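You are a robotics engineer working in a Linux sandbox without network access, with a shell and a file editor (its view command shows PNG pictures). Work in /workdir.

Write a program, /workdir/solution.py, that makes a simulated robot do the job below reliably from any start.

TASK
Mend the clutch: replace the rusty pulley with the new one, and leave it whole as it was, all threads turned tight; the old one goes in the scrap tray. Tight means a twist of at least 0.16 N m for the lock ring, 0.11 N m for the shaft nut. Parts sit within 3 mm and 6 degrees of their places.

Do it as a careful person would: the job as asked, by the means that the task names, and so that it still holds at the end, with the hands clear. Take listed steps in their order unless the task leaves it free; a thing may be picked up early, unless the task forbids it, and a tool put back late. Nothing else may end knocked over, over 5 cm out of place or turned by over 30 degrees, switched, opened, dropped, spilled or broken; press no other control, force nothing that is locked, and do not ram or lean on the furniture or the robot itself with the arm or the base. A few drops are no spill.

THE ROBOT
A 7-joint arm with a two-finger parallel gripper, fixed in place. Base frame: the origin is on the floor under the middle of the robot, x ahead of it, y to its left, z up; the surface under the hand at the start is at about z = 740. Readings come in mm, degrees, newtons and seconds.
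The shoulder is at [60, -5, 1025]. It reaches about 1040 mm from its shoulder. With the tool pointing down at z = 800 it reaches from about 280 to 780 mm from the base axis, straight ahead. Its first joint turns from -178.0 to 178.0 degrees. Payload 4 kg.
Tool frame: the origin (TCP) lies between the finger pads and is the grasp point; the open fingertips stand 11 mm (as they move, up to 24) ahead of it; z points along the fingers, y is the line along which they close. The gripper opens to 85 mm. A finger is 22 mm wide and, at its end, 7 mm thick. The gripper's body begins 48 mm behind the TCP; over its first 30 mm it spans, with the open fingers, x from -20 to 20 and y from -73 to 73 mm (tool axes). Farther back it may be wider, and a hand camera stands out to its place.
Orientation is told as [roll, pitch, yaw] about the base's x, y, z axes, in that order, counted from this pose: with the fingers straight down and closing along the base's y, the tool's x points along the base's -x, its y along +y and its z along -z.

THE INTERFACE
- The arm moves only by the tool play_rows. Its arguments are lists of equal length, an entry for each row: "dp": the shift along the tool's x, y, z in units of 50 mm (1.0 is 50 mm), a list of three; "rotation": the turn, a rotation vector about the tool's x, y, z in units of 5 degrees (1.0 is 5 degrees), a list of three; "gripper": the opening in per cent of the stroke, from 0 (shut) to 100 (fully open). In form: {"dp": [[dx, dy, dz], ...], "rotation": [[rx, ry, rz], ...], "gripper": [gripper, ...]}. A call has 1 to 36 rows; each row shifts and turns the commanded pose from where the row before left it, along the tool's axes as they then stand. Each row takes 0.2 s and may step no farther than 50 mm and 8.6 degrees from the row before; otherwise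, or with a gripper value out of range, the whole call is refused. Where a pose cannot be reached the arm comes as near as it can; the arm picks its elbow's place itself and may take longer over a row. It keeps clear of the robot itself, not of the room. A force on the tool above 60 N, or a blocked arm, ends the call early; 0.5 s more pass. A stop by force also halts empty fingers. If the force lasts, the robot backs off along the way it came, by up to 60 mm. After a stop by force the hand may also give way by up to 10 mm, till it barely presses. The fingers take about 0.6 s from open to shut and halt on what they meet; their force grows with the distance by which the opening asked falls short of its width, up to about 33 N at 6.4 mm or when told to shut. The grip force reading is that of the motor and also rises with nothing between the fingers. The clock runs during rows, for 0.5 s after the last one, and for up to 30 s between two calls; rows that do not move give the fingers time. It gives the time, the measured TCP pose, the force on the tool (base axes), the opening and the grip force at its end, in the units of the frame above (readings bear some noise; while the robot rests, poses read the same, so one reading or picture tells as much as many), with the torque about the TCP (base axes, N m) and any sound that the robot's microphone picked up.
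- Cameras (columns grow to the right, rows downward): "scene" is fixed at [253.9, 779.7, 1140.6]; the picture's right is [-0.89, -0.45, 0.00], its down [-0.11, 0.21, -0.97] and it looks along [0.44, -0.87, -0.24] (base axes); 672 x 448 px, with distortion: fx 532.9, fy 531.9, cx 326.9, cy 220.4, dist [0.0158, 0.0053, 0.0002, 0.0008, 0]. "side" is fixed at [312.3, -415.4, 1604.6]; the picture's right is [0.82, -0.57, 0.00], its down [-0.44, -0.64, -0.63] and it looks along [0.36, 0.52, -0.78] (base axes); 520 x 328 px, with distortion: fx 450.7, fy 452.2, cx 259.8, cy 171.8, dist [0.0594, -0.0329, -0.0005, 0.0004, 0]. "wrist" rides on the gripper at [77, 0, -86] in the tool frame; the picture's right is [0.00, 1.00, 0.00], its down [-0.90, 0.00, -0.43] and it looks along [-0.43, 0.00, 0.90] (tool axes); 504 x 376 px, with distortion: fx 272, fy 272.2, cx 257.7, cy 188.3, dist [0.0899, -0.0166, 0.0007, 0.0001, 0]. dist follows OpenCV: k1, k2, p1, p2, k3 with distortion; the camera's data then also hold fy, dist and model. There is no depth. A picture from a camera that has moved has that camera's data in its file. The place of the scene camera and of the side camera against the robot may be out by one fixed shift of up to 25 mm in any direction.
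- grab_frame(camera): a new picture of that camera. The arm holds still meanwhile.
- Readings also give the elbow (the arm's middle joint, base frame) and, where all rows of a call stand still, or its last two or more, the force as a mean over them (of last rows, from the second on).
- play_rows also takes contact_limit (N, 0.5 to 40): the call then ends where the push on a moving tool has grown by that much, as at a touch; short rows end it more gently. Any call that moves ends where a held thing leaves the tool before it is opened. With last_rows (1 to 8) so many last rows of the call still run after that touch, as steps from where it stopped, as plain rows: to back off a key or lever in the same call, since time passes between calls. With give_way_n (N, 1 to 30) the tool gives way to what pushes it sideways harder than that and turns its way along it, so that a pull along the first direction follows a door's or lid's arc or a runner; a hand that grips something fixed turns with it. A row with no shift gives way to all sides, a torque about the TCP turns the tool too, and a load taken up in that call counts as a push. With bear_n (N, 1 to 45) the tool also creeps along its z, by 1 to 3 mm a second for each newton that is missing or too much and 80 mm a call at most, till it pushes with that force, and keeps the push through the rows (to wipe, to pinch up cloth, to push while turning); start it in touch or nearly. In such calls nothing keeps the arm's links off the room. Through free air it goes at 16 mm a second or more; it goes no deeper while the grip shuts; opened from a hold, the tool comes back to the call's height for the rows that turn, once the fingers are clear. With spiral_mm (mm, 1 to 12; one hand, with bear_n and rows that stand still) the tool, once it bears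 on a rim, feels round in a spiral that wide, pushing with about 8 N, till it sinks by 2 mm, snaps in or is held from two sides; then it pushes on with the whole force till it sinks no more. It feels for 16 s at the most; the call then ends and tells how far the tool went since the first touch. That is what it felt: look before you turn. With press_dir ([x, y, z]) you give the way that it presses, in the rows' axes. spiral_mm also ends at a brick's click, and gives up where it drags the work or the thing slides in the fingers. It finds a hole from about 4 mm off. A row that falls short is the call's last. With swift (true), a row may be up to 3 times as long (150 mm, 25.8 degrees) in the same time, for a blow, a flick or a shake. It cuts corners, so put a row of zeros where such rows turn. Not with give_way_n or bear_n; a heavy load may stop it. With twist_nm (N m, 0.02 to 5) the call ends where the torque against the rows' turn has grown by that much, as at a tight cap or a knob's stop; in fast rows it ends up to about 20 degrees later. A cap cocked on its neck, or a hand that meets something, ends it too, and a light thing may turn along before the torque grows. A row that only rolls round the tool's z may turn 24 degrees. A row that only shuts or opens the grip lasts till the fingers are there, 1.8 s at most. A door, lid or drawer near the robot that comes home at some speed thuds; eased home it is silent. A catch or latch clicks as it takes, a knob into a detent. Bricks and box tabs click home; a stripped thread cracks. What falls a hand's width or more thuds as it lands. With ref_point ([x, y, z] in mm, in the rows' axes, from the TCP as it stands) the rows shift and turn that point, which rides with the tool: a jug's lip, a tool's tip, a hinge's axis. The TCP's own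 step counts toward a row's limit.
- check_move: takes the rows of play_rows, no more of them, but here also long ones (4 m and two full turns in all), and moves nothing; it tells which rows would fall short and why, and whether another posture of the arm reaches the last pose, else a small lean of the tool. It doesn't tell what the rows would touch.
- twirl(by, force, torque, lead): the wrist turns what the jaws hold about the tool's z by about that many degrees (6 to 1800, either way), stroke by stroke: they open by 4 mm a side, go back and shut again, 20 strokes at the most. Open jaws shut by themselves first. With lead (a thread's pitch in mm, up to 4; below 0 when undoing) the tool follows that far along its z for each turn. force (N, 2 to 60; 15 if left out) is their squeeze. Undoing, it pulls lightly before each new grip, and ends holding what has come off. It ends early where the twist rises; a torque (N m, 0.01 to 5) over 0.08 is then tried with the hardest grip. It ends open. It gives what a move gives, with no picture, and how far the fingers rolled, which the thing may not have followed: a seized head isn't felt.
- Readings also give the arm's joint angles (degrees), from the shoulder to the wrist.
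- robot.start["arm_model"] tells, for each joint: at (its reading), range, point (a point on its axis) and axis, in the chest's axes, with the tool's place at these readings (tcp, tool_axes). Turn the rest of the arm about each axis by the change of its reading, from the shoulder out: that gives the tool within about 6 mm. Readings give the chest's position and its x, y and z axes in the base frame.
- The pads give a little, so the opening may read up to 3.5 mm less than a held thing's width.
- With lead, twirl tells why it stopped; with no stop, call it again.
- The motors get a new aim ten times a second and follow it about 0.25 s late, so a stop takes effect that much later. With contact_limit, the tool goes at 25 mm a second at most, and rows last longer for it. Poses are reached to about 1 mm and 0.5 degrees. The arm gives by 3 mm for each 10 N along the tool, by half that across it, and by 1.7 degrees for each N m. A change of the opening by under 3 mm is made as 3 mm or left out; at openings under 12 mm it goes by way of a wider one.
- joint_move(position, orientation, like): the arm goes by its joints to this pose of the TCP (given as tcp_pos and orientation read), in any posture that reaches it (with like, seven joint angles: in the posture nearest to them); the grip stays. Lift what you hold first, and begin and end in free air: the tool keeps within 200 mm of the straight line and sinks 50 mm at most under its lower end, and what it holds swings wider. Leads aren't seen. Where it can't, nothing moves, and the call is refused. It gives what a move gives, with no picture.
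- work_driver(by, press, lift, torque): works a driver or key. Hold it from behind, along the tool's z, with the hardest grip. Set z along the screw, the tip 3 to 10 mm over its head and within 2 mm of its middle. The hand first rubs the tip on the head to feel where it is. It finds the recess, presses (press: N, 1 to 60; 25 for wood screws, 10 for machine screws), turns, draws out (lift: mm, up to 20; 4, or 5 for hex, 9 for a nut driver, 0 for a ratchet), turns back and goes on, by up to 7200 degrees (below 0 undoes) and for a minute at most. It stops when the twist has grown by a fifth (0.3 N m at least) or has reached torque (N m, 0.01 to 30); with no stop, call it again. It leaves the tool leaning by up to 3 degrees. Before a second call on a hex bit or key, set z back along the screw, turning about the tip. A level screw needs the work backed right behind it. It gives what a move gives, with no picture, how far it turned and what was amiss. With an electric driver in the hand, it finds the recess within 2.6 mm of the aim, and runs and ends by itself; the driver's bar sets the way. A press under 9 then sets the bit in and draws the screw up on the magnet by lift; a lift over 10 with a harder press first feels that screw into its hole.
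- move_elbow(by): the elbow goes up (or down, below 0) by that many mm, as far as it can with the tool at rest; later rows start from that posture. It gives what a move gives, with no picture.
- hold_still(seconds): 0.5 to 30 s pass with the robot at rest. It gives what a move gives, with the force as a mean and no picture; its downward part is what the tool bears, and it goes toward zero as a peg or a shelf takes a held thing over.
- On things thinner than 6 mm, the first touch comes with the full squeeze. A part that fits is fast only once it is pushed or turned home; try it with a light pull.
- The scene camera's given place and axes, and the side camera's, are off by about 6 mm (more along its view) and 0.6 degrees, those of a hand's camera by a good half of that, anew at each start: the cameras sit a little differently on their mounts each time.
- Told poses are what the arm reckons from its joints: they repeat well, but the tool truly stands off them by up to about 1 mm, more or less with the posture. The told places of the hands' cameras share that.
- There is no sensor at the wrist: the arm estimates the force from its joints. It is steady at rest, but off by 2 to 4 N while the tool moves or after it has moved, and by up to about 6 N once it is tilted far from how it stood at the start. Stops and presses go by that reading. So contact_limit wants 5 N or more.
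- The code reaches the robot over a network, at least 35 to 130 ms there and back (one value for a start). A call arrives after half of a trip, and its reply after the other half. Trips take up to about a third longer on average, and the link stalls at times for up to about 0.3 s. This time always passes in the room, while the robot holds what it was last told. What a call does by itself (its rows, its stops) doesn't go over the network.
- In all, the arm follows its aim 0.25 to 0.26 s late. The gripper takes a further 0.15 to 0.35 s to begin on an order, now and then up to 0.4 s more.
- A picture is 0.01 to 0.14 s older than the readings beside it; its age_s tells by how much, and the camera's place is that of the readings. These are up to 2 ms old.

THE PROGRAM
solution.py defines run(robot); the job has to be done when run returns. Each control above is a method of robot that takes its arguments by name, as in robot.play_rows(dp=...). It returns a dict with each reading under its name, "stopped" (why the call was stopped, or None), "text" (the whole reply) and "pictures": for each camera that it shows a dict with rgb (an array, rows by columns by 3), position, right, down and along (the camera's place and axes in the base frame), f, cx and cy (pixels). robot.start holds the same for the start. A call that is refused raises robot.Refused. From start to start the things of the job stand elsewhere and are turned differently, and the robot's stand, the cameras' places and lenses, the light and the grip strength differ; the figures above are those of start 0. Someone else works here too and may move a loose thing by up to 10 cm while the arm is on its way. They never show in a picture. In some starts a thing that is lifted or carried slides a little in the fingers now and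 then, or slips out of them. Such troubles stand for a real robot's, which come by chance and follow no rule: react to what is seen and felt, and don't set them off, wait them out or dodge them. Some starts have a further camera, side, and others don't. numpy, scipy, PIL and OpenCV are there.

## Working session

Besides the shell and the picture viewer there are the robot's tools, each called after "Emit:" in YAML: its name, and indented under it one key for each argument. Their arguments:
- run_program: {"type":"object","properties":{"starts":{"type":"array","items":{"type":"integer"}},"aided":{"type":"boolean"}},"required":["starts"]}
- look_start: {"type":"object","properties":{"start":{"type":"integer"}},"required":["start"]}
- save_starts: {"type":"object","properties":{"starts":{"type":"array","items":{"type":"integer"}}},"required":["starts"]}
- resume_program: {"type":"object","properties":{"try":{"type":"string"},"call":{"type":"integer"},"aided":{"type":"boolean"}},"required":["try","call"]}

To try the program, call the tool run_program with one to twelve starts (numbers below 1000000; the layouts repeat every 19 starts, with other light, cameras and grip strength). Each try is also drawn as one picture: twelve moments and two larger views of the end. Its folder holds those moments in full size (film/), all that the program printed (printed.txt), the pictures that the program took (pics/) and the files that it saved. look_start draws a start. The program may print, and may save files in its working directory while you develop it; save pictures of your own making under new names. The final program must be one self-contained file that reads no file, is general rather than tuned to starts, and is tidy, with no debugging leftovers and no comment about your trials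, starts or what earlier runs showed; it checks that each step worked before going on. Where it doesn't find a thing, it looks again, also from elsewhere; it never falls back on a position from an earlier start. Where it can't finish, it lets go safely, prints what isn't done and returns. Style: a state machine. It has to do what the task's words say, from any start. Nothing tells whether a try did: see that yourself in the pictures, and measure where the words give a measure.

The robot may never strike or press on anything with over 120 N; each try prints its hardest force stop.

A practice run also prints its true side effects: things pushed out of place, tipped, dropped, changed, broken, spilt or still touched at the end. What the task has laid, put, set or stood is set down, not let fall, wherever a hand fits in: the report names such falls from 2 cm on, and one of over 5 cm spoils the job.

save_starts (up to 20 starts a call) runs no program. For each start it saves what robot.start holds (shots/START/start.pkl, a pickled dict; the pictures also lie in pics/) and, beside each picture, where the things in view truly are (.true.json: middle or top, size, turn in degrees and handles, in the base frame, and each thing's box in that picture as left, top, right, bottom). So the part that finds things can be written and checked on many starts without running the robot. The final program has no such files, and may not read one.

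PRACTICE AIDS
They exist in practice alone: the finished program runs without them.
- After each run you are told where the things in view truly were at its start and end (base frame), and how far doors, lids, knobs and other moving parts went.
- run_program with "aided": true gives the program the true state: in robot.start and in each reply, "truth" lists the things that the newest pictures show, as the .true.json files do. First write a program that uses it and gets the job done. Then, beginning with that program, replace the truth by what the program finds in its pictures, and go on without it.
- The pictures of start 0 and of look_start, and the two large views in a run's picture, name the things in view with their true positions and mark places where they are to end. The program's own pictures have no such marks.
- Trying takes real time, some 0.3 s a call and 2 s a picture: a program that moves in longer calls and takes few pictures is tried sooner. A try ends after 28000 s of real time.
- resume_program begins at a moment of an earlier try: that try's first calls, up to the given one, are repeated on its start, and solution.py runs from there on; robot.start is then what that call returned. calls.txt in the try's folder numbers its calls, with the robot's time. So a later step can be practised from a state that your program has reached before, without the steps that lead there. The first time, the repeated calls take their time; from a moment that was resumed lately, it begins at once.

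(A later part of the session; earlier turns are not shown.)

```bash
cd /workdir; sed -n 1,480p src/d_job.py
```

```text
# ---------------------------------------------------------------- the job

class Job:
    """The states of the repair, and the skills that they share."""

    def __init__(self, robot):
        self.arm = Arm(robot)
        self.nut = Part("shaft nut", NUT_LOOKS, seat=54.0, height=9.0, width=14.1, depth=26.0,
                        pitch=1.25, turns=6.0, tight=0.11)
        self.plate = Part("drive plate", PLATE_LOOKS, seat=26.7, height=27.0, width=28.1, depth=38.0, shelf=12.7)
        self.ring = Part("lock ring", RING_LOOKS, seat=26.0, height=9.0, width=42.2, depth=24.0,
                         pitch=1.5, turns=3.0, tight=0.16)
        self.rusty = Part("rusty pulley", RUSTY_LOOKS, seat=0.0, height=THICK, width=37.2, depth=35.0, aside=29.3)
        self.new = Part("new pulley", NEW_LOOKS, seat=0.0, height=THICK, width=37.2, depth=35.0, aside=29.3)
        self.nose = Part("bare nose", NOSE_LOOKS, seat=0.0, height=SHAFT_TIP, width=30.0, depth=0.0)
        self.nut.upset = tuple(replace(self.nut, looks=replace(NUT_LOOKS, nut_tilt=tilt), width=13.5, slack=5.5)
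                               for tilt in (100.0, 180.0))
        self.plate.upset = (replace(self.plate, looks=FLIPPED_PLATE_LOOKS, width=24.0, slack=4.5, depth=43.5, aside=34.0),)
        self.new.upset = (replace(self.new, looks=FLIPPED_NEW_LOOKS),)
        self.held = None
        self.axis = None          # the middle of the pulley's seat
        self.tray = None
        self.rivets = None        # how the drive plate stood at first
        self.spots = {}           # where the parts wait
        self.spare_spots = []
        self.stages = {           # the states from which work starts anew after a setback
            self.survey: (None, "finding the clutch"),
            self.remove_nut: (self.nut, "taking off the shaft nut"),
            self.remove_plate: (self.plate, "taking off the drive plate"),
            self.remove_ring: (self.ring, "taking off the lock ring"),
            self.loosen_pulley: (self.rusty, "putting the rusty pulley in the scrap tray"),
            self.fetch_pulley: (self.new, "fitting the new pulley"),
            self.fit_ring: (self.ring, "screwing the lock ring tight"),
            self.fit_plate: (self.plate, "fitting the drive plate"),
            self.fit_nut: (self.nut, "screwing the shaft nut tight"),
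            self.inspect: (self.rusty, "the last check"),
        }
        self.stage = self.survey

    # ---- getting about

    @property
    def side(self):
        """The heading along which the arm can point the fingers level at the clutch."""
        return bearing(self.axis) + 65

    @property
    def low_side(self):
        """The heading toward which a pulley leans when it rests askew on the nose."""
        return bearing(self.axis) + 100

    @property
    def bench(self):
        """A spot with room beside it for a level hand."""
        return self.axis + [-235, 255, TABLE_TOP]

    def ground(self, points):
        """The height of the table, the board, the compressor's foot or the tray under each point or close by."""
        boxes = [(self.axis - [15, 0, 0], (148, 358), BOARD_TOP), (self.axis, (68, 78), FOOT_TOP)]
        if self.tray is not None:
            boxes += [(self.tray, (81, 81), TRAY_RIM), (self.tray, (70, 70), TRAY_FLOOR)]
        heights = TABLE_TOP
        for middle, half, top in boxes:
            heights = np.where(np.all(np.abs(points - middle)[..., :2] < half, axis=-1), top, heights)
        return self.axis[2] + heights

    def grounded(self, point):
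        return np.array([*point[:2], self.ground(point)])

    def has_room(self, pos, rot):
        """Whether the hand keeps off the compressor and the leaflet."""
        x, y, z = (pos + HAND_OUTLINE @ rot.T - self.axis).T
        return np.all(((np.hypot(x, y) > RIM + 10) | (z > 42)) & ((x < LEAFLET) | (z > CLEAR)))

    def gate(self, point):
        """Where the way to or from a point comes to the height that clears the clutch."""
        away = (point - self.axis) * [1, 1, 0]
        gate = self.axis + away * min(1.0, 150 / max(np.linalg.norm(away), 1.0))
        gate[2] = max(point[2], self.axis[2] + (SHAFT_TIP + self.held.depth + 15 if self.held else CLEAR))
        return drawn_in(gate, FINGERS_DOWN)[0]

    def travel(self, pos, rot, opening=None):
        arm = self.arm
        way = [(pos, rot)]
        spin = wrist_yaw(yaw_of(rot), pos) - arm.yaw
        over = apart(arm.pos, pos) > 25 or abs(spin) > 20 and 40 < apart(pos, self.axis) < 200
        if over or abs(spin) > 120:
            start, end = (self.gate(arm.pos), self.gate(pos)) if over else (arm.pos, pos)
            way[:0] = [(start + (end - start) * share, upright(arm.yaw + spin * share)) for share in (0, 0.5, 1)]
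        arm.move(*way, opening=opening)
        self.check_held()

    def holds(self, part):
        return abs(self.arm.width - part.width) < part.slack

    def check_held(self):
        if self.held and not self.holds(self.held):
            raise Setback(f"the {self.held.name} has left the hand")

    def overview(self, point, height):
        """A picture of a place on the table from above."""
        self.travel(*drawn_in(point + [-0.14 * height, 0, height], lean(0, 12) @ upright(180)), STROKE)
        return self.arm.look()

    # ---- loose parts

    def find_loose(self, picture, part, near, within, but=()):
        """Like find_round, but only off the compressor, before the leaflet, within reach and not at given places."""
        def allowed(places):
            bounds = [(self.axis, RIM - 3 + part.radius)] + [(place, 15) for place in but]
            beyond = [np.linalg.norm((places - middle)[..., :2], axis=-1) > radius for middle, radius in bounds]
            x, y = (places - self.axis).T[:2].transpose(0, 2, 1)
            return np.all(beyond, axis=0) & (places[..., 0] > 285) & (x < LEAFLET) & (np.abs(y) < 430)

        return find_round(picture, part.looks, near, within, allowed=allowed)

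    def grip_pose(self, part, place, frame=LEVEL):
        """The pose of the hand that holds a part; it leans outward where the arm is too short."""
        plain, ahead, shift = frame @ upright(part.yaw), tip_ahead(part.width), 11 * sin(part.skew)
        rot = plain @ turn([0, 1, 0], -part.skew)
        pos = place - plain @ [part.offset + shift, part.aside, part.depth - ahead + shift] - ahead * rot[:, 2]
        foot = place - plain @ [0, part.aside + part.width / 2, 0]
        swing = lean_to_reach(pos + HOVER * UP, rot)
        return foot + swing @ (pos - foot), swing @ rot

    def choose_grip(self, part, place, yaw, frame=LEVEL, ways=GRIP_WAYS):
        """Settles on a grip that leaves room for the hand and the open fingertips, and the wrist off its stop."""
        toes = np.array([[x, y * (part.width / 2 + out), tip_ahead(part.width)]
                         for x in (-11, 11) for y in (-1, 1) for out in (0, 15)])
        for (part.skew, part.offset), change in itertools.product(ways, (0, 180, *range(15, 360, 15))):
            part.yaw = yaw + change
            pos, rot = self.grip_pose(part, place, frame)
            tips = pos + toes @ rot.T
            if (12 < (part.yaw - bearing(pos)) % 360 < 348 and self.has_room(pos, rot)
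                    and np.all(tips[:, 2] > self.ground(tips) - 4)):
                return pos, rot
        raise Setback(f"the hand has no room at the {part.name}")

    def see(self, part, within):
        """Where the camera, from close by, puts a loose part; None if it is not there."""
        place, score = self.find_loose(self.arm.look(), part, part.place, within)
        #D print("   see", part.name, place, round(score, 2))
        return place if score > part.looks.least_score else None

    def hover(self, part, change):
        """Comes over a loose part and follows it till it lies still."""
        for _ in range(8):
            pos, rot = self.choose_grip(part, part.place, part.plain_yaw(part.place) + change)
            self.travel(pos + HOVER * UP, rot, part.width + 16)
            place = self.see(part, 45)
            if place is None:
                raise Setback(f"the {part.name} is not where it was")
            place = self.grounded(place - rot @ part.error)
            moved, part.place = apart(place, part.place), place
            if moved < 2.5:
                return
        raise Setback(f"the {part.name} is not found lying still")

    def pick(self, part):
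        """Lands the open fingertips beside a loose part, grips and lifts it; tells whether it sits squarely."""
        arm = self.arm
        for change in (0, 0, 90, 45, -45):
            self.hover(part, change)
            pos, rot = self.grip_pose(part, part.place)
            toe = (rot @ [11, -arm.width / 2, tip_ahead(arm.width)])[2]
            landing = part.place[2] + part.shelf - toe
            arm.move((np.array([pos[0], pos[1], landing + part.height - part.shelf + 5]), rot), step=10)
            arm.feel_to(landing - 14)
            error = arm.pos[2] - landing
            #D print("   landing error", round(error, 1))
            spare = part.depth - tip_ahead(part.width) - part.shelf
            if -3 < error < spare + 5:
                arm.move((pos + (error if error < 3 else max(error - spare + 0.7, 0)) * UP, rot), step=5)
                self.take(part)
                arm.shift(15 * UP, step=4)
                arm.shift((HOVER - 15) * UP, step=10)
                self.check_held()
                return error < 3 and not part.skew and not part.offset
            arm.move((pos + HOVER * UP, rot))
        raise Setback(f"the fingers do not get round the {part.name}")

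    def take(self, part):
        self.arm.grip(0)
        #D print("   take", part.name, self.arm.pos, self.arm.width, self.arm.reply["gripper_force"])
        if not self.holds(part):
            raise Setback(f"the {part.name} is not gripped")
        self.held = part
        #D D.taken(self)

    def let_go(self, by=12):
        #D D.armed = None
        self.arm.grip(self.held.width + self.held.slack - 3 + by)
        self.held.skew, self.held.offset, self.held = 0.0, 0.0, None

    def set_down(self, part, place, yaw, way_in=None):
        """Sets the held part down; from a way in, it is carried there low. Tells whether it found a footing."""
        arm = self.arm
        pos, rot = self.choose_grip(part, place, yaw, ways=[(part.skew, part.offset)])
        if way_in is None:
            self.travel(pos + HOVER * UP, rot)
        else:
            self.travel(pos + way_in - place + OVER_RIM * UP, rot)
            arm.move((pos + OVER_RIM * UP, rot))
        arm.move((pos + 14 * UP, rot), step=10)
        landed = arm.feel_to(pos[2] - 10)
        self.check_held()
        #D print("   lay error", round(arm.pos[2] - pos[2], 1))
        if not landed or arm.pos[2] > pos[2] + 13:
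            return False
        part.place = place + (arm.pos - pos) * [1, 1, 0]
        self.let_go()
        arm.move((pos + HOVER * UP, rot), step=10)
        return True

    def lay(self, part, place, way_in=None):
        """Sets the held part down, and sees where it lies."""
        was_centred = part.place is None
        if not self.set_down(part, place, part.plain_yaw(place), way_in):
            self.spare_spots.append(self.spots[part])
            self.spots[part] = self.spare_spots.pop(0)
            raise Setback(f"the {part.name} finds no footing")
        seen = self.see(part, 20)
        if seen is None:
            raise Setback(f"the {part.name} does not lie where it was laid")
        if was_centred and apart(seen, part.place) < 2.5:
            part.error = self.arm.rot.T @ (seen - part.place)
        else:
            part.place = seen

    def park(self, part):
        """Sees to it that a part which is off the clutch lies on its spot."""
        if not self.held and apart(part.place, self.spots[part]) > 30:
            self.pick(part)
        if self.held:
            self.lay(part, self.spots[part])

    def has_slid(self, part):
        """Whether the held part no longer sits in the hand as it was taken."""
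        expected = self.arm.pos + self.arm.rot @ [0, part.aside, part.depth]
        place, score = find_round(self.arm.look(), part.looks, expected, 10)
        #D print("   in hand", part.name, self.arm.rot.T @ (place - expected), round(score, 2))
        return score < 0.7 * part.looks.least_score or apart(place, expected) > 3.5

    # ---- parts on the clutch

    def on_axis(self, height, yaw=180.0):
        return self.axis + height * UP, upright(yaw)

    def recentre(self, part):
        """Looks at the uppermost part on the clutch, and follows the axis if it has moved."""
        for _ in range(4):
            self.travel(*self.on_axis(part.seat + part.height + 60), STROKE)
            place, score = find_round(self.arm.look(), part.looks, self.axis + part.level * UP, 110)
            #D print("   recentre", part.name, place, round(score, 2))
            if score < part.looks.least_score:
                return False
            moved = apart(place, self.axis)
            if moved > 1:
                self.axis = place - part.level * UP
            if moved < 4:
                return True
        return False

    def top_height(self, height, opening, yaw=180.0):
        """Feels with the fingertips for a top that should stand at a height; tells where it does."""
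        arm = self.arm
        pos, rot = self.on_axis(height + tip_ahead(opening), yaw)
        self.travel(pos + 45 * UP, rot, opening)
        arm.move((pos + 12 * UP, rot), step=10)
        arm.feel_to(pos[2] - 16)
        found = arm.pos[2] - tip_ahead(opening) - self.axis[2]
        arm.shift(20 * UP, step=10)
        #D print("   top", height, round(found, 1))
        return found

    def surround(self, part):
        """Brings the open fingers to either side of a part on the clutch."""
        pos, rot = self.on_axis(part.level + part.depth)
        self.travel(pos + 32 * UP, rot, part.width + 16)
        self.arm.move((pos + 14 * UP, rot), step=10)
        if self.arm.feel_to(pos[2]) and self.arm.pos[2] > pos[2] + 2.5:
            raise Setback(f"the fingers do not get round the {part.name}")
        if part is self.nut:
            self.face_flats()

    def is_fast(self):
        """Tries what the jaws hold with a light pull."""
        arm = self.arm
        before = arm.aim
        start = arm.pos[2]
        pulled = arm.follow([(np.array([*before[0][:2], start + 8]), before[1])], step=2, rest=1)
        fast = pulled and arm.pos[2] < start + 3.5
        #D print("   pull", round(arm.pos[2] - start, 1), arm.reply["force"])
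        if fast:
            arm.follow([before], step=3)
        self.check_held()
        return fast

    def face_flats(self):
        """Turns the hand till its open jaws face two flats of the nut."""
        arm = self.arm
        for _ in range(5):
            arm.grip(0)
            faced = arm.width < self.nut.width + 0.8
            arm.grip(self.nut.width + 10)
            if faced:
                return
            arm.roll(-13)

    def rewind(self, part):
        """Centres the open fingers on a part on its thread, with room for the wrist to turn."""
        self.arm.grip(part.width + 10)
        self.travel(*self.on_axis(part.level + part.depth, bearing(self.axis) + 80 + (self.arm.yaw - bearing(self.axis) - 80) % 60))

    def unscrew(self, part):
        """Twirls a part up its thread, and does the last turn stroke by stroke, trying it with a pull."""
        arm = self.arm
        self.surround(part)
        while part.undone < part.turns - 1.4 and "come off" not in arm.stopped:
            if part.undone:
                self.rewind(part)
            by = 360 * min(2, round(part.turns - 0.8 - part.undone))
            part.undone += max(arm.twirl(by=-by, force=20, lead=-part.pitch), 180) / 360
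        for _ in range(round(2 * part.turns) + 2):
            if "come off" in arm.stopped:
                self.take(part)
            else:
                self.rewind(part)
                self.take(part)
                arm.roll(-200, rise=0.55 * part.pitch)
                part.undone = min(part.undone + 0.55, part.turns)
            if not self.is_fast():
                self.draw_off(part)
                return
            self.let_go(10)
        raise Setback(f"the {part.name} does not come off")

    def draw_off(self, part):
        met = self.arm.feel_to(self.axis[2] + SHAFT_TIP + part.depth + 10, limit=14)
        self.check_held()
        if met:
            raise Setback(f"the {part.name} hangs on the shaft")

    def bring(self, part, pos, rot):
        """Fetches a loose part and holds it at a pose; one that sits askew in the fingers is taken anew."""
        for _ in range(4):
            if self.pick(part):
                self.travel(pos, rot)
                if not self.has_slid(part):
                    return
            self.lay(part, self.spots[part])
        raise Setback(f"the {part.name} keeps sliding in the fingers")

    def start_thread(self, part):
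        arm = self.arm
        self.bring(part, *self.on_axis(SHAFT_TIP + part.depth + 14))
        part.undone = part.turns
        pos, rot = self.on_axis(part.level + part.depth)
        arm.move((pos + 10 * UP, rot), step=8)
        for attempt in range(3):
            arm.feel_to(pos[2] - 8)
            self.check_held()
            #D print("   thread met", arm.pos - pos)
            if attempt or arm.pos[2] > pos[2] + 2.5:
                arm.feel_in(6, 3)
            arm.shift(-3 * UP, step=1.5)
            arm.roll(120)
            if self.is_fast():
                self.let_go(10)
                part.place, part.undone = None, part.turns - 0.33
                return
            arm.move((pos + 8 * UP, rot))
        raise Setback(f"the {part.name} does not take its thread")

    def run_down(self, part):
        """Turns a started part down to its seat and tightens it."""
        arm = self.arm
        for _ in range(3):
            self.surround(part)
            for _ in range(5):
                turned = arm.twirl(by=720, force=20, lead=part.pitch, torque=1.3 * part.tight)
                seated, part.undone = "twist" in arm.stopped, max(part.undone - turned / 360, 0)
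                self.rewind(part)
                if seated:
                    break
            twist = self.tighten(part)
            arm.move(self.on_axis(part.seat + part.depth + 30), opening=part.width + 10, step=10)
            top = part.seat + part.height
            gap = self.top_height(top, max(part.width - 12, 10.4)) - top
            if twist >= 1.4 * part.tight and abs(gap) < 1.5:
                print(f"The {part.name} is down and holds a twist of {twist:.2f} N m.")
                part.undone = 0.0
                return
            if not -1.5 < gap < part.turns * part.pitch + 1.5:
                break
            part.undone = max(gap, 0) / part.pitch
        raise Setback(f"the {part.name} does not get tight")

    def tighten(self, part):
        """Turns on in small steps; gives the most twist that the thread held at rest."""
        arm = self.arm
        most = 0.0
        for _ in range(7):
            arm.grip(0)
            arm.roll(5 if part is self.nut else 8, swing=2, rest=2)
            loaded = arm.reply["ft_torque"][2]
            #D w = arm.width
            arm.grip(part.width + 10)
            most = max(most, loaded - arm.reply["ft_torque"][2])
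            #D print("   twist", round(loaded - arm.reply["ft_torque"][2], 2), round(arm.yaw, 1), w, D.truth(part.name))
            if most >= 1.9 * part.tight:
                break
        return most

    # ---- the pulleys

    def perch(self, away=0.0, height=PERCH_HEIGHT, tilt=PERCH_TILT, turned=0.0):
        """Place and axes of a leaning pulley over the nose."""
        side = self.low_side + turned
        return self.axis + away * heading(side) + height * UP, lean(side, -tilt)

    def by_wall(self, part, place, frame, turned=0.0):
        """The pose of the hand that holds a pulley by its low wall, one finger in its bore."""
        rot = frame @ upright(self.low_side + turned + 90)
        return place - rot @ [0, part.aside, part.depth], rot

    def find_perched(self, part):
        """Where the pulley is if it rests askew on the nose, else None."""
        place, frame = self.perch()
        pos, rot = self.by_wall(part, place, frame)
        self.travel(pos - 50 * rot[:, 2], rot, part.width + 7)
        picture = self.arm.look()
        found, score = find_round(picture, part.looks, place, 6, frame)
        _, seated = find_round(picture, part.looks, self.axis, 6)
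        #D print("   perched", part.name, frame.T @ (found - place), round(score, 2), round(seated, 2))
        return found if score > max(part.looks.least_score, seated) else None

    def unperch(self, part, place, tilt=PERCH_TILT, turned=0.0):
        """Takes a leaning pulley by its wall, lifts it off the nose and levels it on its way up the shaft."""
        arm = self.arm
        pos, rot = self.by_wall(part, place, self.perch(tilt=tilt, turned=turned)[1], turned)
        beside = pos - 1.5 * rot[:, 1]
        self.travel(beside - 50 * rot[:, 2], rot, part.width + 7)
        arm.move((beside - 22 * rot[:, 2], rot), step=10)
        arm.follow([(beside, rot)], step=2, contact_limit=7)
        #D print("   bore", rot.T @ (arm.pos - pos), arm.reply["force"])
        if np.linalg.norm(arm.pos - pos) > 9.5:
            raise Setback("the finger does not get into the bore")
        arm.follow([(pos, rot)], [part.width + 2], step=1)
        self.take(part)
        way = [self.by_wall(part, *self.perch(*pose, turned), turned) for pose in ((3, 50, 14), (6, 75, 0))]
        if not arm.follow([(pos + 15 * UP, rot)] + way, step=2.5, swing=2):
            raise Setback(f"the {part.name} does not come off the shaft")
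        self.check_held()

    def look_at_tray(self):
        """Finds the tray anew, and tells whether the rusty pulley lies in it."""
        for height in (300, 370):
            picture = self.overview(self.tray, height)
            tray = find_tray(picture, self.tray, 150)
            if tray is not None:
                self.tray = tray
                place, score = find_round(picture, RUSTY_LOOKS, tray, 45)
                #D print("   in tray", tray, place - tray, round(score, 2))
                return score > RUSTY_LOOKS.least_score and apart(place, tray) < 27
        raise Setback("the scrap tray is nowhere to be seen")

    def scrap(self):
        """Sees to it that the rusty pulley, held or loose, gets into the tray."""
        for _ in range(4):
            if self.held:
                way_in = self.tray + [-135, 0, 0] + 0.6 * (self.axis - self.tray) * [1, 1, 0]
                self.lay(self.rusty, self.tray + 5 * heading(bearing(self.tray)), way_in)
            if self.look_at_tray():
                return
            self.pick(self.rusty)
        raise Setback("the rusty pulley does not get into the tray")

    def hook_from(self, **stance):
```

```bash
cd /workdir; sed -n 480,980p src/d_job.py
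```

```text
    def hook_from(self, **stance):
        hook = Hook(self.arm, self.axis, side=self.side, **stance)
        self.travel(*self.on_axis(CLEAR + 10, self.side + 90))
        self.arm.unwind(self.axis - 110 * heading(self.side) + (CLEAR + 20) * UP, upright(self.side + 90))
        self.arm.move(hook.pose(**hook.stance), opening=stance["gap"])
        return hook

    def back_out(self):
        """Takes the open hand away from the side of the clutch and sets it upright."""
        self.arm.shift(-25 * self.arm.rot[:, 2], step=5)
        self.arm.move(Hook(self.arm, self.axis).pose(70, CLEAR - 20, 55, self.side, self.arm.opening),
                      (self.axis - 70 * heading(self.side) + (CLEAR + 10) * UP, upright(self.side + 90)), step=12)

    def jack_up(self, hook):
        """Works the old pulley up: one fingertip under its rim, the other pad on the shaft's end."""
        arm = self.arm
        hook.to(6, 2, up=12)
        hook.to(6, 1, out=50, up=-4.5)
        hook.to(5, 1, out=44.5)
        hook.to(8, out=43, up=0.5)
        hook.to(4, 2, grip=78, gap=78)
        hook.to(2, 3, grip=62, gap=77)

        def span(slope, rise):
            return (RIM + 4) * sin(slope) + (SHAFT_TIP - rise) * cos(slope)

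        def shortfall():
            return (span(hook.slope, 0) - arm.width) / cos(hook.slope)

        def stance(slope, rise):
            bite = min(3 + rise / 2, 8)
            return dict(slope=slope, gap=span(slope, rise + zero) - 0.5,
                        out=44.3 - bite * cos(slope), up=2.5 + rise - bite * sin(slope))

        zero = shortfall()
        for stroke in range(9):
            rise = shortfall() - zero
            #D print("   rise", round(rise, 1), round(zero, 1))
            if not 58 < arm.width < 82:
                break
            if rise > 13.5 - stroke:
                return
            steps = hook.plan(2, **stance(56.5, rise))
            steps += hook.plan(10 if stroke else 5, side=self.side + (15 if stroke % 2 else -15), **stance(59, rise + 0.5))
            hook.run(steps, grip=arm.width - 13)
        raise Setback("the rusty pulley does not rise")

    def pinch_raised(self, hook):
        """Swings the hand level without letting the pulley down, and shuts it on the rim."""
        arm = self.arm

        def toe(slope):
            """The height of the tip at a slope, with the rim's lower edge where it is now."""
            out, up = hook.tip
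            return up + (RIM - out) * math.tan(math.radians(hook.slope)) - 5.7 * math.tan(math.radians(slope))

        hook.to(5, side=self.side, out=39, up=toe(hook.slope) + 2, gap=arm.width)
        for slope in (52, 46, 40, 34, 28):
            span = 46 * sin(slope) + (SHAFT_TIP - toe(slope)) * cos(slope)
            grip = min(span, arm.width + 1) - 4
            hook.to(3, grip=grip, gap=span if slope > 37 else grip, slope=slope, out=35, up=toe(slope) + 3.5)
        for slope in (18, 9, 0):
            hook.to(4, slope=slope, out=hook.tip[0] - 7, up=toe(slope) + 3.5)
        for gap in (55, 42, 31):
            hook.to(4, 1, grip="gap", gap=gap, out=hook.tip[0] - 5)
        hook.to(2, 3, grip=0, gap=THICK)
        if hook.tip[0] > RIM - 3:
            raise Setback("the rusty pulley is not caught by its rim")

    def lift_off(self, hook):
        """Draws the pinched pulley to the top of the nose; a light pull and a nodding hand keep it from binding."""
        out, goal = hook.tip
        push = np.interp(self.arm.reply["gripper_force"], (26, 32), (2.8, 0.8))  # a weak grip lets the rim creep out
        hook.to(3, 1, out=min(out, 41.5) - push, up=goal)
        for _ in range(12):
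            steps = []
            for _ in range(4):
                goal = min(goal + 1.2, PERCH_HEIGHT + 1)
                steps += hook.plan(3, slope=4, up=goal) + hook.plan(4, slope=-5.5)
            hook.run(steps)
            out, up = hook.tip
            if abs(self.arm.width - THICK) > 2.5:
                raise Setback("the rusty pulley is not held by its rim")
            if up > PERCH_HEIGHT - 3:
                return
            if goal > up + 3.2 + push:
                goal = up + push - 1.8
                hook.to(2, up=goal, out=max(hook.stance["out"], out - 0.7 * push))
        raise Setback("the rusty pulley binds on the nose")

    # ---- parts that have gone astray

    def free_hand(self):
        """Puts down what the hand still holds, and takes it clear."""
        arm, part = self.arm, self.held
        if part and self.holds(part):
            place = arm.pos + arm.rot @ [0, part.aside, part.depth]
            if apart(place, self.axis) > 15 or place[2] > self.axis[2] + SHAFT_TIP:
                spot = self.spots.get(part, self.bench)
                self.set_down(part, spot, part.plain_yaw(spot))
            else:
                arm.feel_to(self.axis[2] + part.seat + part.depth - 3)
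        if part:
            self.stages[self.stage][0].place = arm.pos
            part.skew, part.offset, self.held = 0.0, 0.0, None
        #D D.armed = None
        arm.grip(min(arm.width + 10, STROKE))
        if arm.rot[2, 2] > -cos(28) and np.linalg.norm(arm.pos - self.axis) < 110:
            self.back_out()
        elif arm.pos[2] < self.axis[2] + CLEAR - 10:
            arm.shift(-35 * arm.rot[:, 2], step=7)
            arm.move((self.gate(arm.pos), upright(arm.yaw)))

    def sightings(self, part, near):
        """Boxes in which a part may lie on the table, as seen from several sides in turn."""
        tried = []
        for offset in ([0, 0], [-110, 0], [0, 130], [0, -130], [110, 0], [-110, 200], [-110, -200]):
            x, y = near[:2] + offset
            middle = np.array([np.clip(x, 400, self.axis[0] + 20), y, self.axis[2] + BOARD_TOP])
            picture = self.overview(middle, 280)
            for _ in range(2):
                fits = [self.find_loose(picture, form, middle, 190, tried) for form in (part, *part.upset)]
                place, score = max(fits, key=lambda fit: fit[1])
                #D print("   sighting", part.name, place, round(score, 2))
                if score > 0.6 * part.looks.least_score:
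                    tried.append(place)
                    yield self.grounded(place) + 5 * UP, (15, 15, 15)

    def close_ups(self, point):
        """Pictures of a place from three sides, chosen so that the compressor does not hide it."""
        off_axis, outward = apart(point, self.axis), bearing(point, self.axis)
        middle, spread, stand = 180, 115, point + 55 * UP
        if point[2] > self.axis[2] - 40:
            stand[2] = self.axis[2] + CLEAR
        elif off_axis < 135:
            middle, spread = np.clip((outward + 180 - bearing(point)) % 360, 75, 285), 60
            stand += (135 - off_axis) * heading(outward)
        pictures = []
        for yaw in (middle + spread, middle, middle - spread):
            pos, rot = stand, lean_to_reach(stand) @ upright(bearing(stand) + yaw)
            while not self.has_room(pos, rot):
                pos = pos + 15 * UP
                rot = lean_to_reach(pos) @ upright(bearing(stand) + yaw)
            self.travel(pos, rot, STROKE)
            pictures.append(self.arm.look())
        return pictures

    def locate(self, part, near):
        """Finds a part that was last near a point: the form in which it lies, its place and its axes."""
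        boxes = [[(self.axis + (part.seat + 15) * UP, (50, 50, 40))], self.sightings(part, near)]
        best_score, best = 0.26, None
        for middle, within in itertools.chain(*(boxes if apart(near, self.axis) < 90 else boxes[::-1])):
            pictures = self.close_ups(middle)
            for form in (part, *part.upset):
                place, frame, score = find_pose(pictures, form.looks, middle, within)
                #D print("   pose", part.name, (part, *part.upset).index(form), place, np.round(leaning(frame)), round(yaw_of(frame)), round(score, 2), D.truth(part.name) if form is part else "")
                score *= 1.0 if form is part else 0.93
                inside = apart(place, self.axis) < 10 and place[2] < self.axis[2] + part.seat - 3
                if score > best_score and not inside:
                    best_score, best = score, (form, place, frame)
            if best_score > 0.32:
                break
        if best is None:
            raise Setback(f"the {part.name} is nowhere to be seen")
        return best

    def lies_flat(self, part, place, frame):
        return part.radius * sin(leaning(frame)[1]) < 7 and place[2] < self.ground(place) + 8

    def grasp(self, part, place, yaw, frame, ways=GRIP_WAYS):
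        """Closes the fingers on a part in a known pose."""
        pos, rot = self.choose_grip(part, place, yaw, frame, ways)
        self.travel(pos - HOVER * rot[:, 2], rot, part.width + 15)
        self.arm.move((pos - 18 * rot[:, 2], rot), step=10)
        self.arm.follow([(pos, rot)], step=2, contact_limit=7)
        #D print("   grasp", part.yaw, part.skew, part.offset, rot.T @ (self.arm.pos - pos), self.arm.reply["force"])
        self.take(part)

    def salvage(self, part, place, frame):
        """Takes a part as it has come to rest; one that is fast on its thread is left there."""
        arm = self.arm
        off_axis, (low_side, tilt) = apart(place, self.axis), leaning(frame)
        if part.aside and off_axis < 20:
            self.unperch(part, place, tilt, (low_side - self.low_side + 180) % 360 - 180)
            return
        frame = LEVEL if part.radius < 10 else lean(low_side, -tilt)
        self.grasp(part, place, low_side + 90 if part.aside else bearing(place, self.axis) + 180, frame)
        if off_axis > 14:
            arm.shift(20 * UP, step=4)
        elif part.pitch and self.is_fast():
            self.let_go(10)
            self.axis, part.place = np.array([*place[:2], self.axis[2]]), None
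            part.undone = np.clip((place[2] - self.axis[2] - part.seat) / part.pitch, 0, part.turns)
        else:
            arm.follow([self.grip_pose(part, place + 8 * UP, frame),
                        self.grip_pose(part, np.array([*self.axis[:2], place[2] + 13]))], step=2, swing=2)
            self.draw_off(part)

    def set_right(self, part, place, frame):
        """Takes a part that lies the wrong way up to the bench; one that lies ready there is tipped over."""
        wanted = bearing(self.bench) + 90
        yaw = yaw_of(frame) if part.looks.nut_tilt == 100 else wanted
        if not self.lies_flat(part, place, frame):
            self.salvage(part, place, frame)
        elif apart(place, self.bench) > 40 or cos(yaw - wanted) < cos(30):
            self.grasp(part, self.grounded(place), yaw, LEVEL)
            self.arm.shift(20 * UP, step=4)
        else:
            self.grasp(part, self.grounded(place), yaw, LEVEL, [(30, 0)])
            self.tip_over(part, upright(wanted) @ turn([0, 1, 0], 78 if part.aside else 62))
            return
        if self.held:
            self.set_down(part, self.bench, wanted + part.yaw - yaw)

    def tip_over(self, part, rot):
        """Lays the hand on its side, sets the held part down so, and backs away from under it."""
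        arm = self.arm
        spot = self.bench - rot @ [0, part.aside, 0]
        arm.shift(20 * UP, step=4)
        arm.move((arm.aim[0] + 20 * UP, arm.aim[1]), (spot + (part.radius + 30) * UP, rot), step=5)
        arm.feel_to(spot[2] + 10)
        #D print("   tipped", arm.pos - self.bench, arm.width, D.truth(part.name))
        self.check_held()
        self.let_go()
        #D for _ in range(10): print("     back", arm.pos - self.bench, D.truth(part.name)); arm.shift(-10 * rot[:, 2], step=4)
        #X arm.shift(-(2 * part.radius + 10) * rot[:, 2], step=4)
        arm.move((arm.aim[0] + 60 * UP, rot), (self.bench + 130 * UP, upright(yaw_of(rot))))

    # ---- the states: each does one step and names the next

    def survey(self):
        arm = self.arm
        for x, y in ((610, 30), (610, 230), (610, -170), (480, 30), (480, 280), (480, -220)):
            arm.unwind(np.array([x, y, TABLE + 370]), lean(0, 12) @ upright(180))
            guess = np.array([x + 50, y, TABLE - TABLE_TOP + self.plate.seat])
            place, score = find_round(arm.look(), PLATE_LOOKS, guess, 260)
            #D print("   survey", place, round(score, 2))
            if score > PLATE_LOOKS.least_score:
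                self.axis = place - self.plate.seat * UP
                break
        else:
            raise Setback("the clutch is nowhere to be seen")
        board = self.axis + BOARD_TOP * UP
        picture = self.overview(board, 360)
        self.tray = find_tray(picture, self.axis + TRAY_FLOOR * UP, 330)
        self.new.place, score = self.find_loose(picture, self.new, board, 360)
        #D print("   tray", self.tray, "new", self.new.place, round(score, 2))
        if score < NEW_LOOKS.least_score:
            self.new.place = self.grounded(self.locate(self.new, board + [0, 150, 0])[1])
        if self.tray is None:
            raise Setback("the scrap tray is nowhere to be seen")
        front = self.axis + [-250, 0, TABLE_TOP]
        picture = self.overview(front, 330)
        spots = [front + [0, y, 0] for y in (0, 125, -125, 250, -250)]
        spots.sort(key=lambda spot: not is_bare(picture, spot, 58))
        #D print("   bare", [is_bare(picture, s, 58) for s in spots])
        self.spots = dict(zip((self.nut, self.ring, self.plate, self.new, self.rusty), spots))
        self.spare_spots = [board + [-110, y, 0] for y in (-180, 180)]
        return self.measure

    def measure(self):
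        """Finds the axis by touch, and learns from it how the hand's camera sits."""
        arm, plate = self.arm, self.plate
        arm.camera_shift = np.zeros(3)
        for _ in range(3):
            self.travel(*self.on_axis(SHAFT_TIP + 55), STROKE)
            picture = arm.look()
            place, _ = find_round(picture, PLATE_LOOKS, self.axis + plate.seat * UP, 110)
            moved, self.axis = apart(place, self.axis), place - plate.seat * UP
            if moved < 5:
                break
        seen, score = find_in_depth(picture, PLATE_LOOKS, place, 4, 18)
        #D print("   plate", place, seen, round(score, 2))
        if score < 2 * PLATE_LOOKS.least_score or moved >= 5:
            raise Setback("the clutch is not seen from close by")
        view, self.rivets = arm.rot, rivet_angle(picture, seen)
        top = self.top_height(plate.seat + plate.shelf, 46)
        if abs(top - plate.seat - plate.shelf) > 8:
            raise Setback("the drive plate is not felt where it was seen")
        self.axis[2] += top - plate.seat - plate.shelf
        for yaw in (180, 270, 180):
            arm.move(self.on_axis(plate.seat + plate.depth + 1, yaw), opening=46, step=10)
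            arm.grip(0)
            if abs(arm.width - plate.width) > 2:
                raise Setback("the hub is not felt where it was seen")
            across = arm.rot[:, 1] * [1, 1, 0]
            self.axis = self.axis + across * ((arm.pos - self.axis) @ across)
            #D print("   hub", self.axis, arm.width, arm.reply["force"], arm.reply["gripper_force"])
            arm.grip(46)
        arm.camera_shift = view.T @ (self.axis + plate.seat * UP - seen)
        #D print("   camera", arm.camera_shift)
        return self.remove_nut

    def remove_nut(self):
        if self.nut.place is None:
            self.recentre(self.plate)
            self.unscrew(self.nut)
        self.park(self.nut)
        return self.remove_plate

    def remove_plate(self):
        if self.plate.place is None:
            self.recentre(self.plate)
            self.surround(self.plate)
            self.take(self.plate)
            self.draw_off(self.plate)
        self.park(self.plate)
        return self.remove_ring

    def remove_ring(self):
        if self.ring.place is None:
            self.recentre(self.ring)
            self.unscrew(self.ring)
        self.park(self.ring)
        return self.loosen_pulley

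    def loosen_pulley(self):
        """The pulley is too wide for the jaws: it is jacked up and left askew on the nose."""
        if self.rusty.place is not None:
            return self.scrap_pulley
        self.recentre(self.rusty)
        hook = self.hook_from(out=52, up=67, slope=58, gap=STROKE)
        self.jack_up(hook)
        self.pinch_raised(hook)
        self.lift_off(hook)
        bite = RIM - hook.tip[0]
        way = ((0, 31, -3), (-0.5, 31.5, 7), (-0.5, 31.5, 14), (0, 31, PERCH_TILT), (0, 29, PERCH_TILT))
        self.arm.follow([hook.at_rim(*self.perch(*pose), bite) for pose in way], step=2, swing=2)
        self.arm.follow([hook.at_rim(*self.perch(), bite, gap) for gap in (30, 35, 40)], [30, 35, 40], rest=1)
        self.back_out()
        return self.scrap_pulley

    def scrap_pulley(self):
        self.look_at_tray()
        if self.rusty.place is None:
            place = self.find_perched(self.rusty)
            if place is None:
                raise Setback("the rusty pulley has not stayed up")
            self.unperch(self.rusty, place)
            #D self.has_slid(self.rusty)
        else:
            self.pick(self.rusty)
        self.scrap()
        return self.fetch_pulley

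    def fetch_pulley(self):
        """Threads the new pulley over the shaft, and leaves it askew on the nose."""
        arm, new = self.arm, self.new
        if new.place is not None:
            self.recentre(self.nose)
            self.bring(new, *self.by_wall(new, *self.perch(6, 80, 0)))
            way = ((5.5, 44, 0), (4.5, 37, 10), (3.5, 33, 16), (0, 30, PERCH_TILT), (0, 27, PERCH_TILT))
            if not arm.follow([self.by_wall(new, *self.perch(*pose)) for pose in way], step=2, swing=2, rest=1):
                raise Setback("the new pulley does not get onto the nose")
            #D print("   perch lag", arm.pos - arm.aim[0], arm.reply["force"])
            self.check_held()
            self.let_go(6)
            new.place = None
            arm.shift(-35 * arm.rot[:, 2], step=5)
        return self.seat_pulley

    def seat_pulley(self):
        """Levels the pulley by its rim, and lets it down on the lower finger."""
        arm, new = self.arm, self.new
        if self.find_perched(new) is not None:
            hook = self.hook_from(out=60, up=92, slope=55, gap=50)
            perch = self.perch(0.5, PERCH_HEIGHT, 21)
            arm.move(hook.at_rim(*perch, -15, 50), step=10)
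            arm.follow([hook.at_rim(*perch, 8, 50)], step=4, rest=1)
            arm.follow([hook.at_rim(*perch, 8, gap) for gap in (44, 38, 32, THICK)], [44, 38, 32, 0], rest=3)
            #D D.hook(hook)
            if abs(arm.width - THICK) > 2.5:
                raise Setback("the new pulley is not caught by its rim")
            way = ((-0.8, 31.5, 19), (-1.1, 31, 15), (-1.3, 30, 11), (-1.5, 29, 7), (0, 27.3, 3), (0, 25, 0), (0, 22, 0))
            arm.follow([hook.at_rim(*self.perch(*pose), 8) for pose in way], step=1.5, swing=1)
            hook.stance.update(out=RIM - 8, up=22, slope=0, gap=THICK)
            hook.to(3, 2, grip="gap", gap=34, slope=0, up=23.5)
            hook.to(6, 1, out=44)
            hook.to(20, 1, up=4.7)
            self.back_out()
        if abs(self.top_height(THICK, 44) - THICK) > 1.5:
            raise Setback("the new pulley is not on its seat")
        return self.fit_ring

    def fit_ring(self):
        if self.ring.place is not None:
            self.recentre(self.new)
            self.start_thread(self.ring)
        self.run_down(self.ring)
        return self.fit_plate

    def fit_plate(self):
        arm, plate = self.arm, self.plate
        if plate.place is not None:
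            self.recentre(self.ring)
            self.bring(plate, *self.on_axis(SHAFT_TIP + plate.depth + 8))
            home = self.axis[2] + plate.seat + plate.depth
            for _ in range(4):
                arm.feel_to(home - 6)
                self.check_held()
                #D print("   plate at", arm.pos - self.axis, round(arm.pos[2] - home, 1))
                if arm.pos[2] < home + 6:
                    break
                arm.feel_in(8, 3)
            self.let_go(16)
            plate.place = None
        shelf = plate.seat + plate.shelf
        if abs(self.top_height(shelf, 46) - shelf) > 1.5:
            raise Setback("the drive plate is not on its seat")
        for _ in range(3):
            if not self.recentre(plate):
                raise Setback("the drive plate is not on the shaft")
            off = (rivet_angle(arm.look(), self.axis + plate.seat * UP) - self.rivets + 60) % 120 - 60
            #D print("   rivets off", off)
            if abs(off) < 3:
                break
            self.surround(plate)
            self.take(plate)
            arm.roll(off, swing=4)
            self.let_go(16)
        return self.fit_nut

    def fit_nut(self):
        if self.nut.place is not None:
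            self.recentre(self.plate)
            self.start_thread(self.nut)
        self.run_down(self.nut)
        return self.inspect

    def inspect(self):
        if not self.recentre(self.plate):
            raise Setback("the clutch is not seen whole")
        self.scrap()
        print("The clutch is mended, and the rusty pulley lies in the scrap tray.")
        return None

    def recover(self):
        """Frees the hand and finds the part at work, so that its stage can start anew."""
        part = self.stages[self.stage][0]
        if self.axis is not None:
            self.free_hand()
        if part is None:
            return self.stage
        for _ in range(7):
            form, place, frame = self.locate(part, self.axis if part.place is None else part.place)
            part.place, part.error = place, np.zeros(3)
            if form is part:
                break
            self.set_right(form, place, frame)
            part.place = self.bench
        else:
            raise Setback(f"the {part.name} still lies the wrong way up")
        height, (low_side, tilt) = place[2] - self.axis[2], leaning(frame)
        if part.aside and tilt < 10 and height > -5:
            self.top_height(height + THICK, 70, low_side + 90 + 180 * (cos(low_side + 90 - bearing(place)) > 0))
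            part.place = None
        elif part is self.plate and tilt < 5 and abs(height - part.seat) < 3:
            part.place = None
        elif self.lies_flat(part, place, frame):
            part.place = self.grounded(place)
        else:
            self.salvage(part, place, frame)
            if self.held:
                self.lay(part, self.spots[part])
        return self.stage

    def give_up(self):
        stages = list(self.stages)
        print("Not done:", "; ".join(self.stages[stage][1] for stage in stages[stages.index(self.stage):]) + ".")
        for _ in range(3 if self.axis is not None else 0):
            try:
                self.free_hand()
                break
            except (Setback, self.arm.robot.Refused) as setback:
                print(f"The hand is not clear yet: {setback}.")
        return None


def run(robot):
    #D robot = D.wrap(robot)
    job = Job(robot)
    setbacks = Counter()
    state = job.survey
    #D state = D.resume(job) or state
    while state:
        #D D.state(job, state)
        if state in job.stages:
            job.stage = state
        try:
            state = state()
        except (Setback, robot.Refused) as setback:
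            print(f"Setback: {setback}.")
            setbacks[job.stage] += 1
            state = job.recover if setbacks[job.stage] < MOST_SETBACKS else job.give_up
    #D D.state(job, job.give_up)
```

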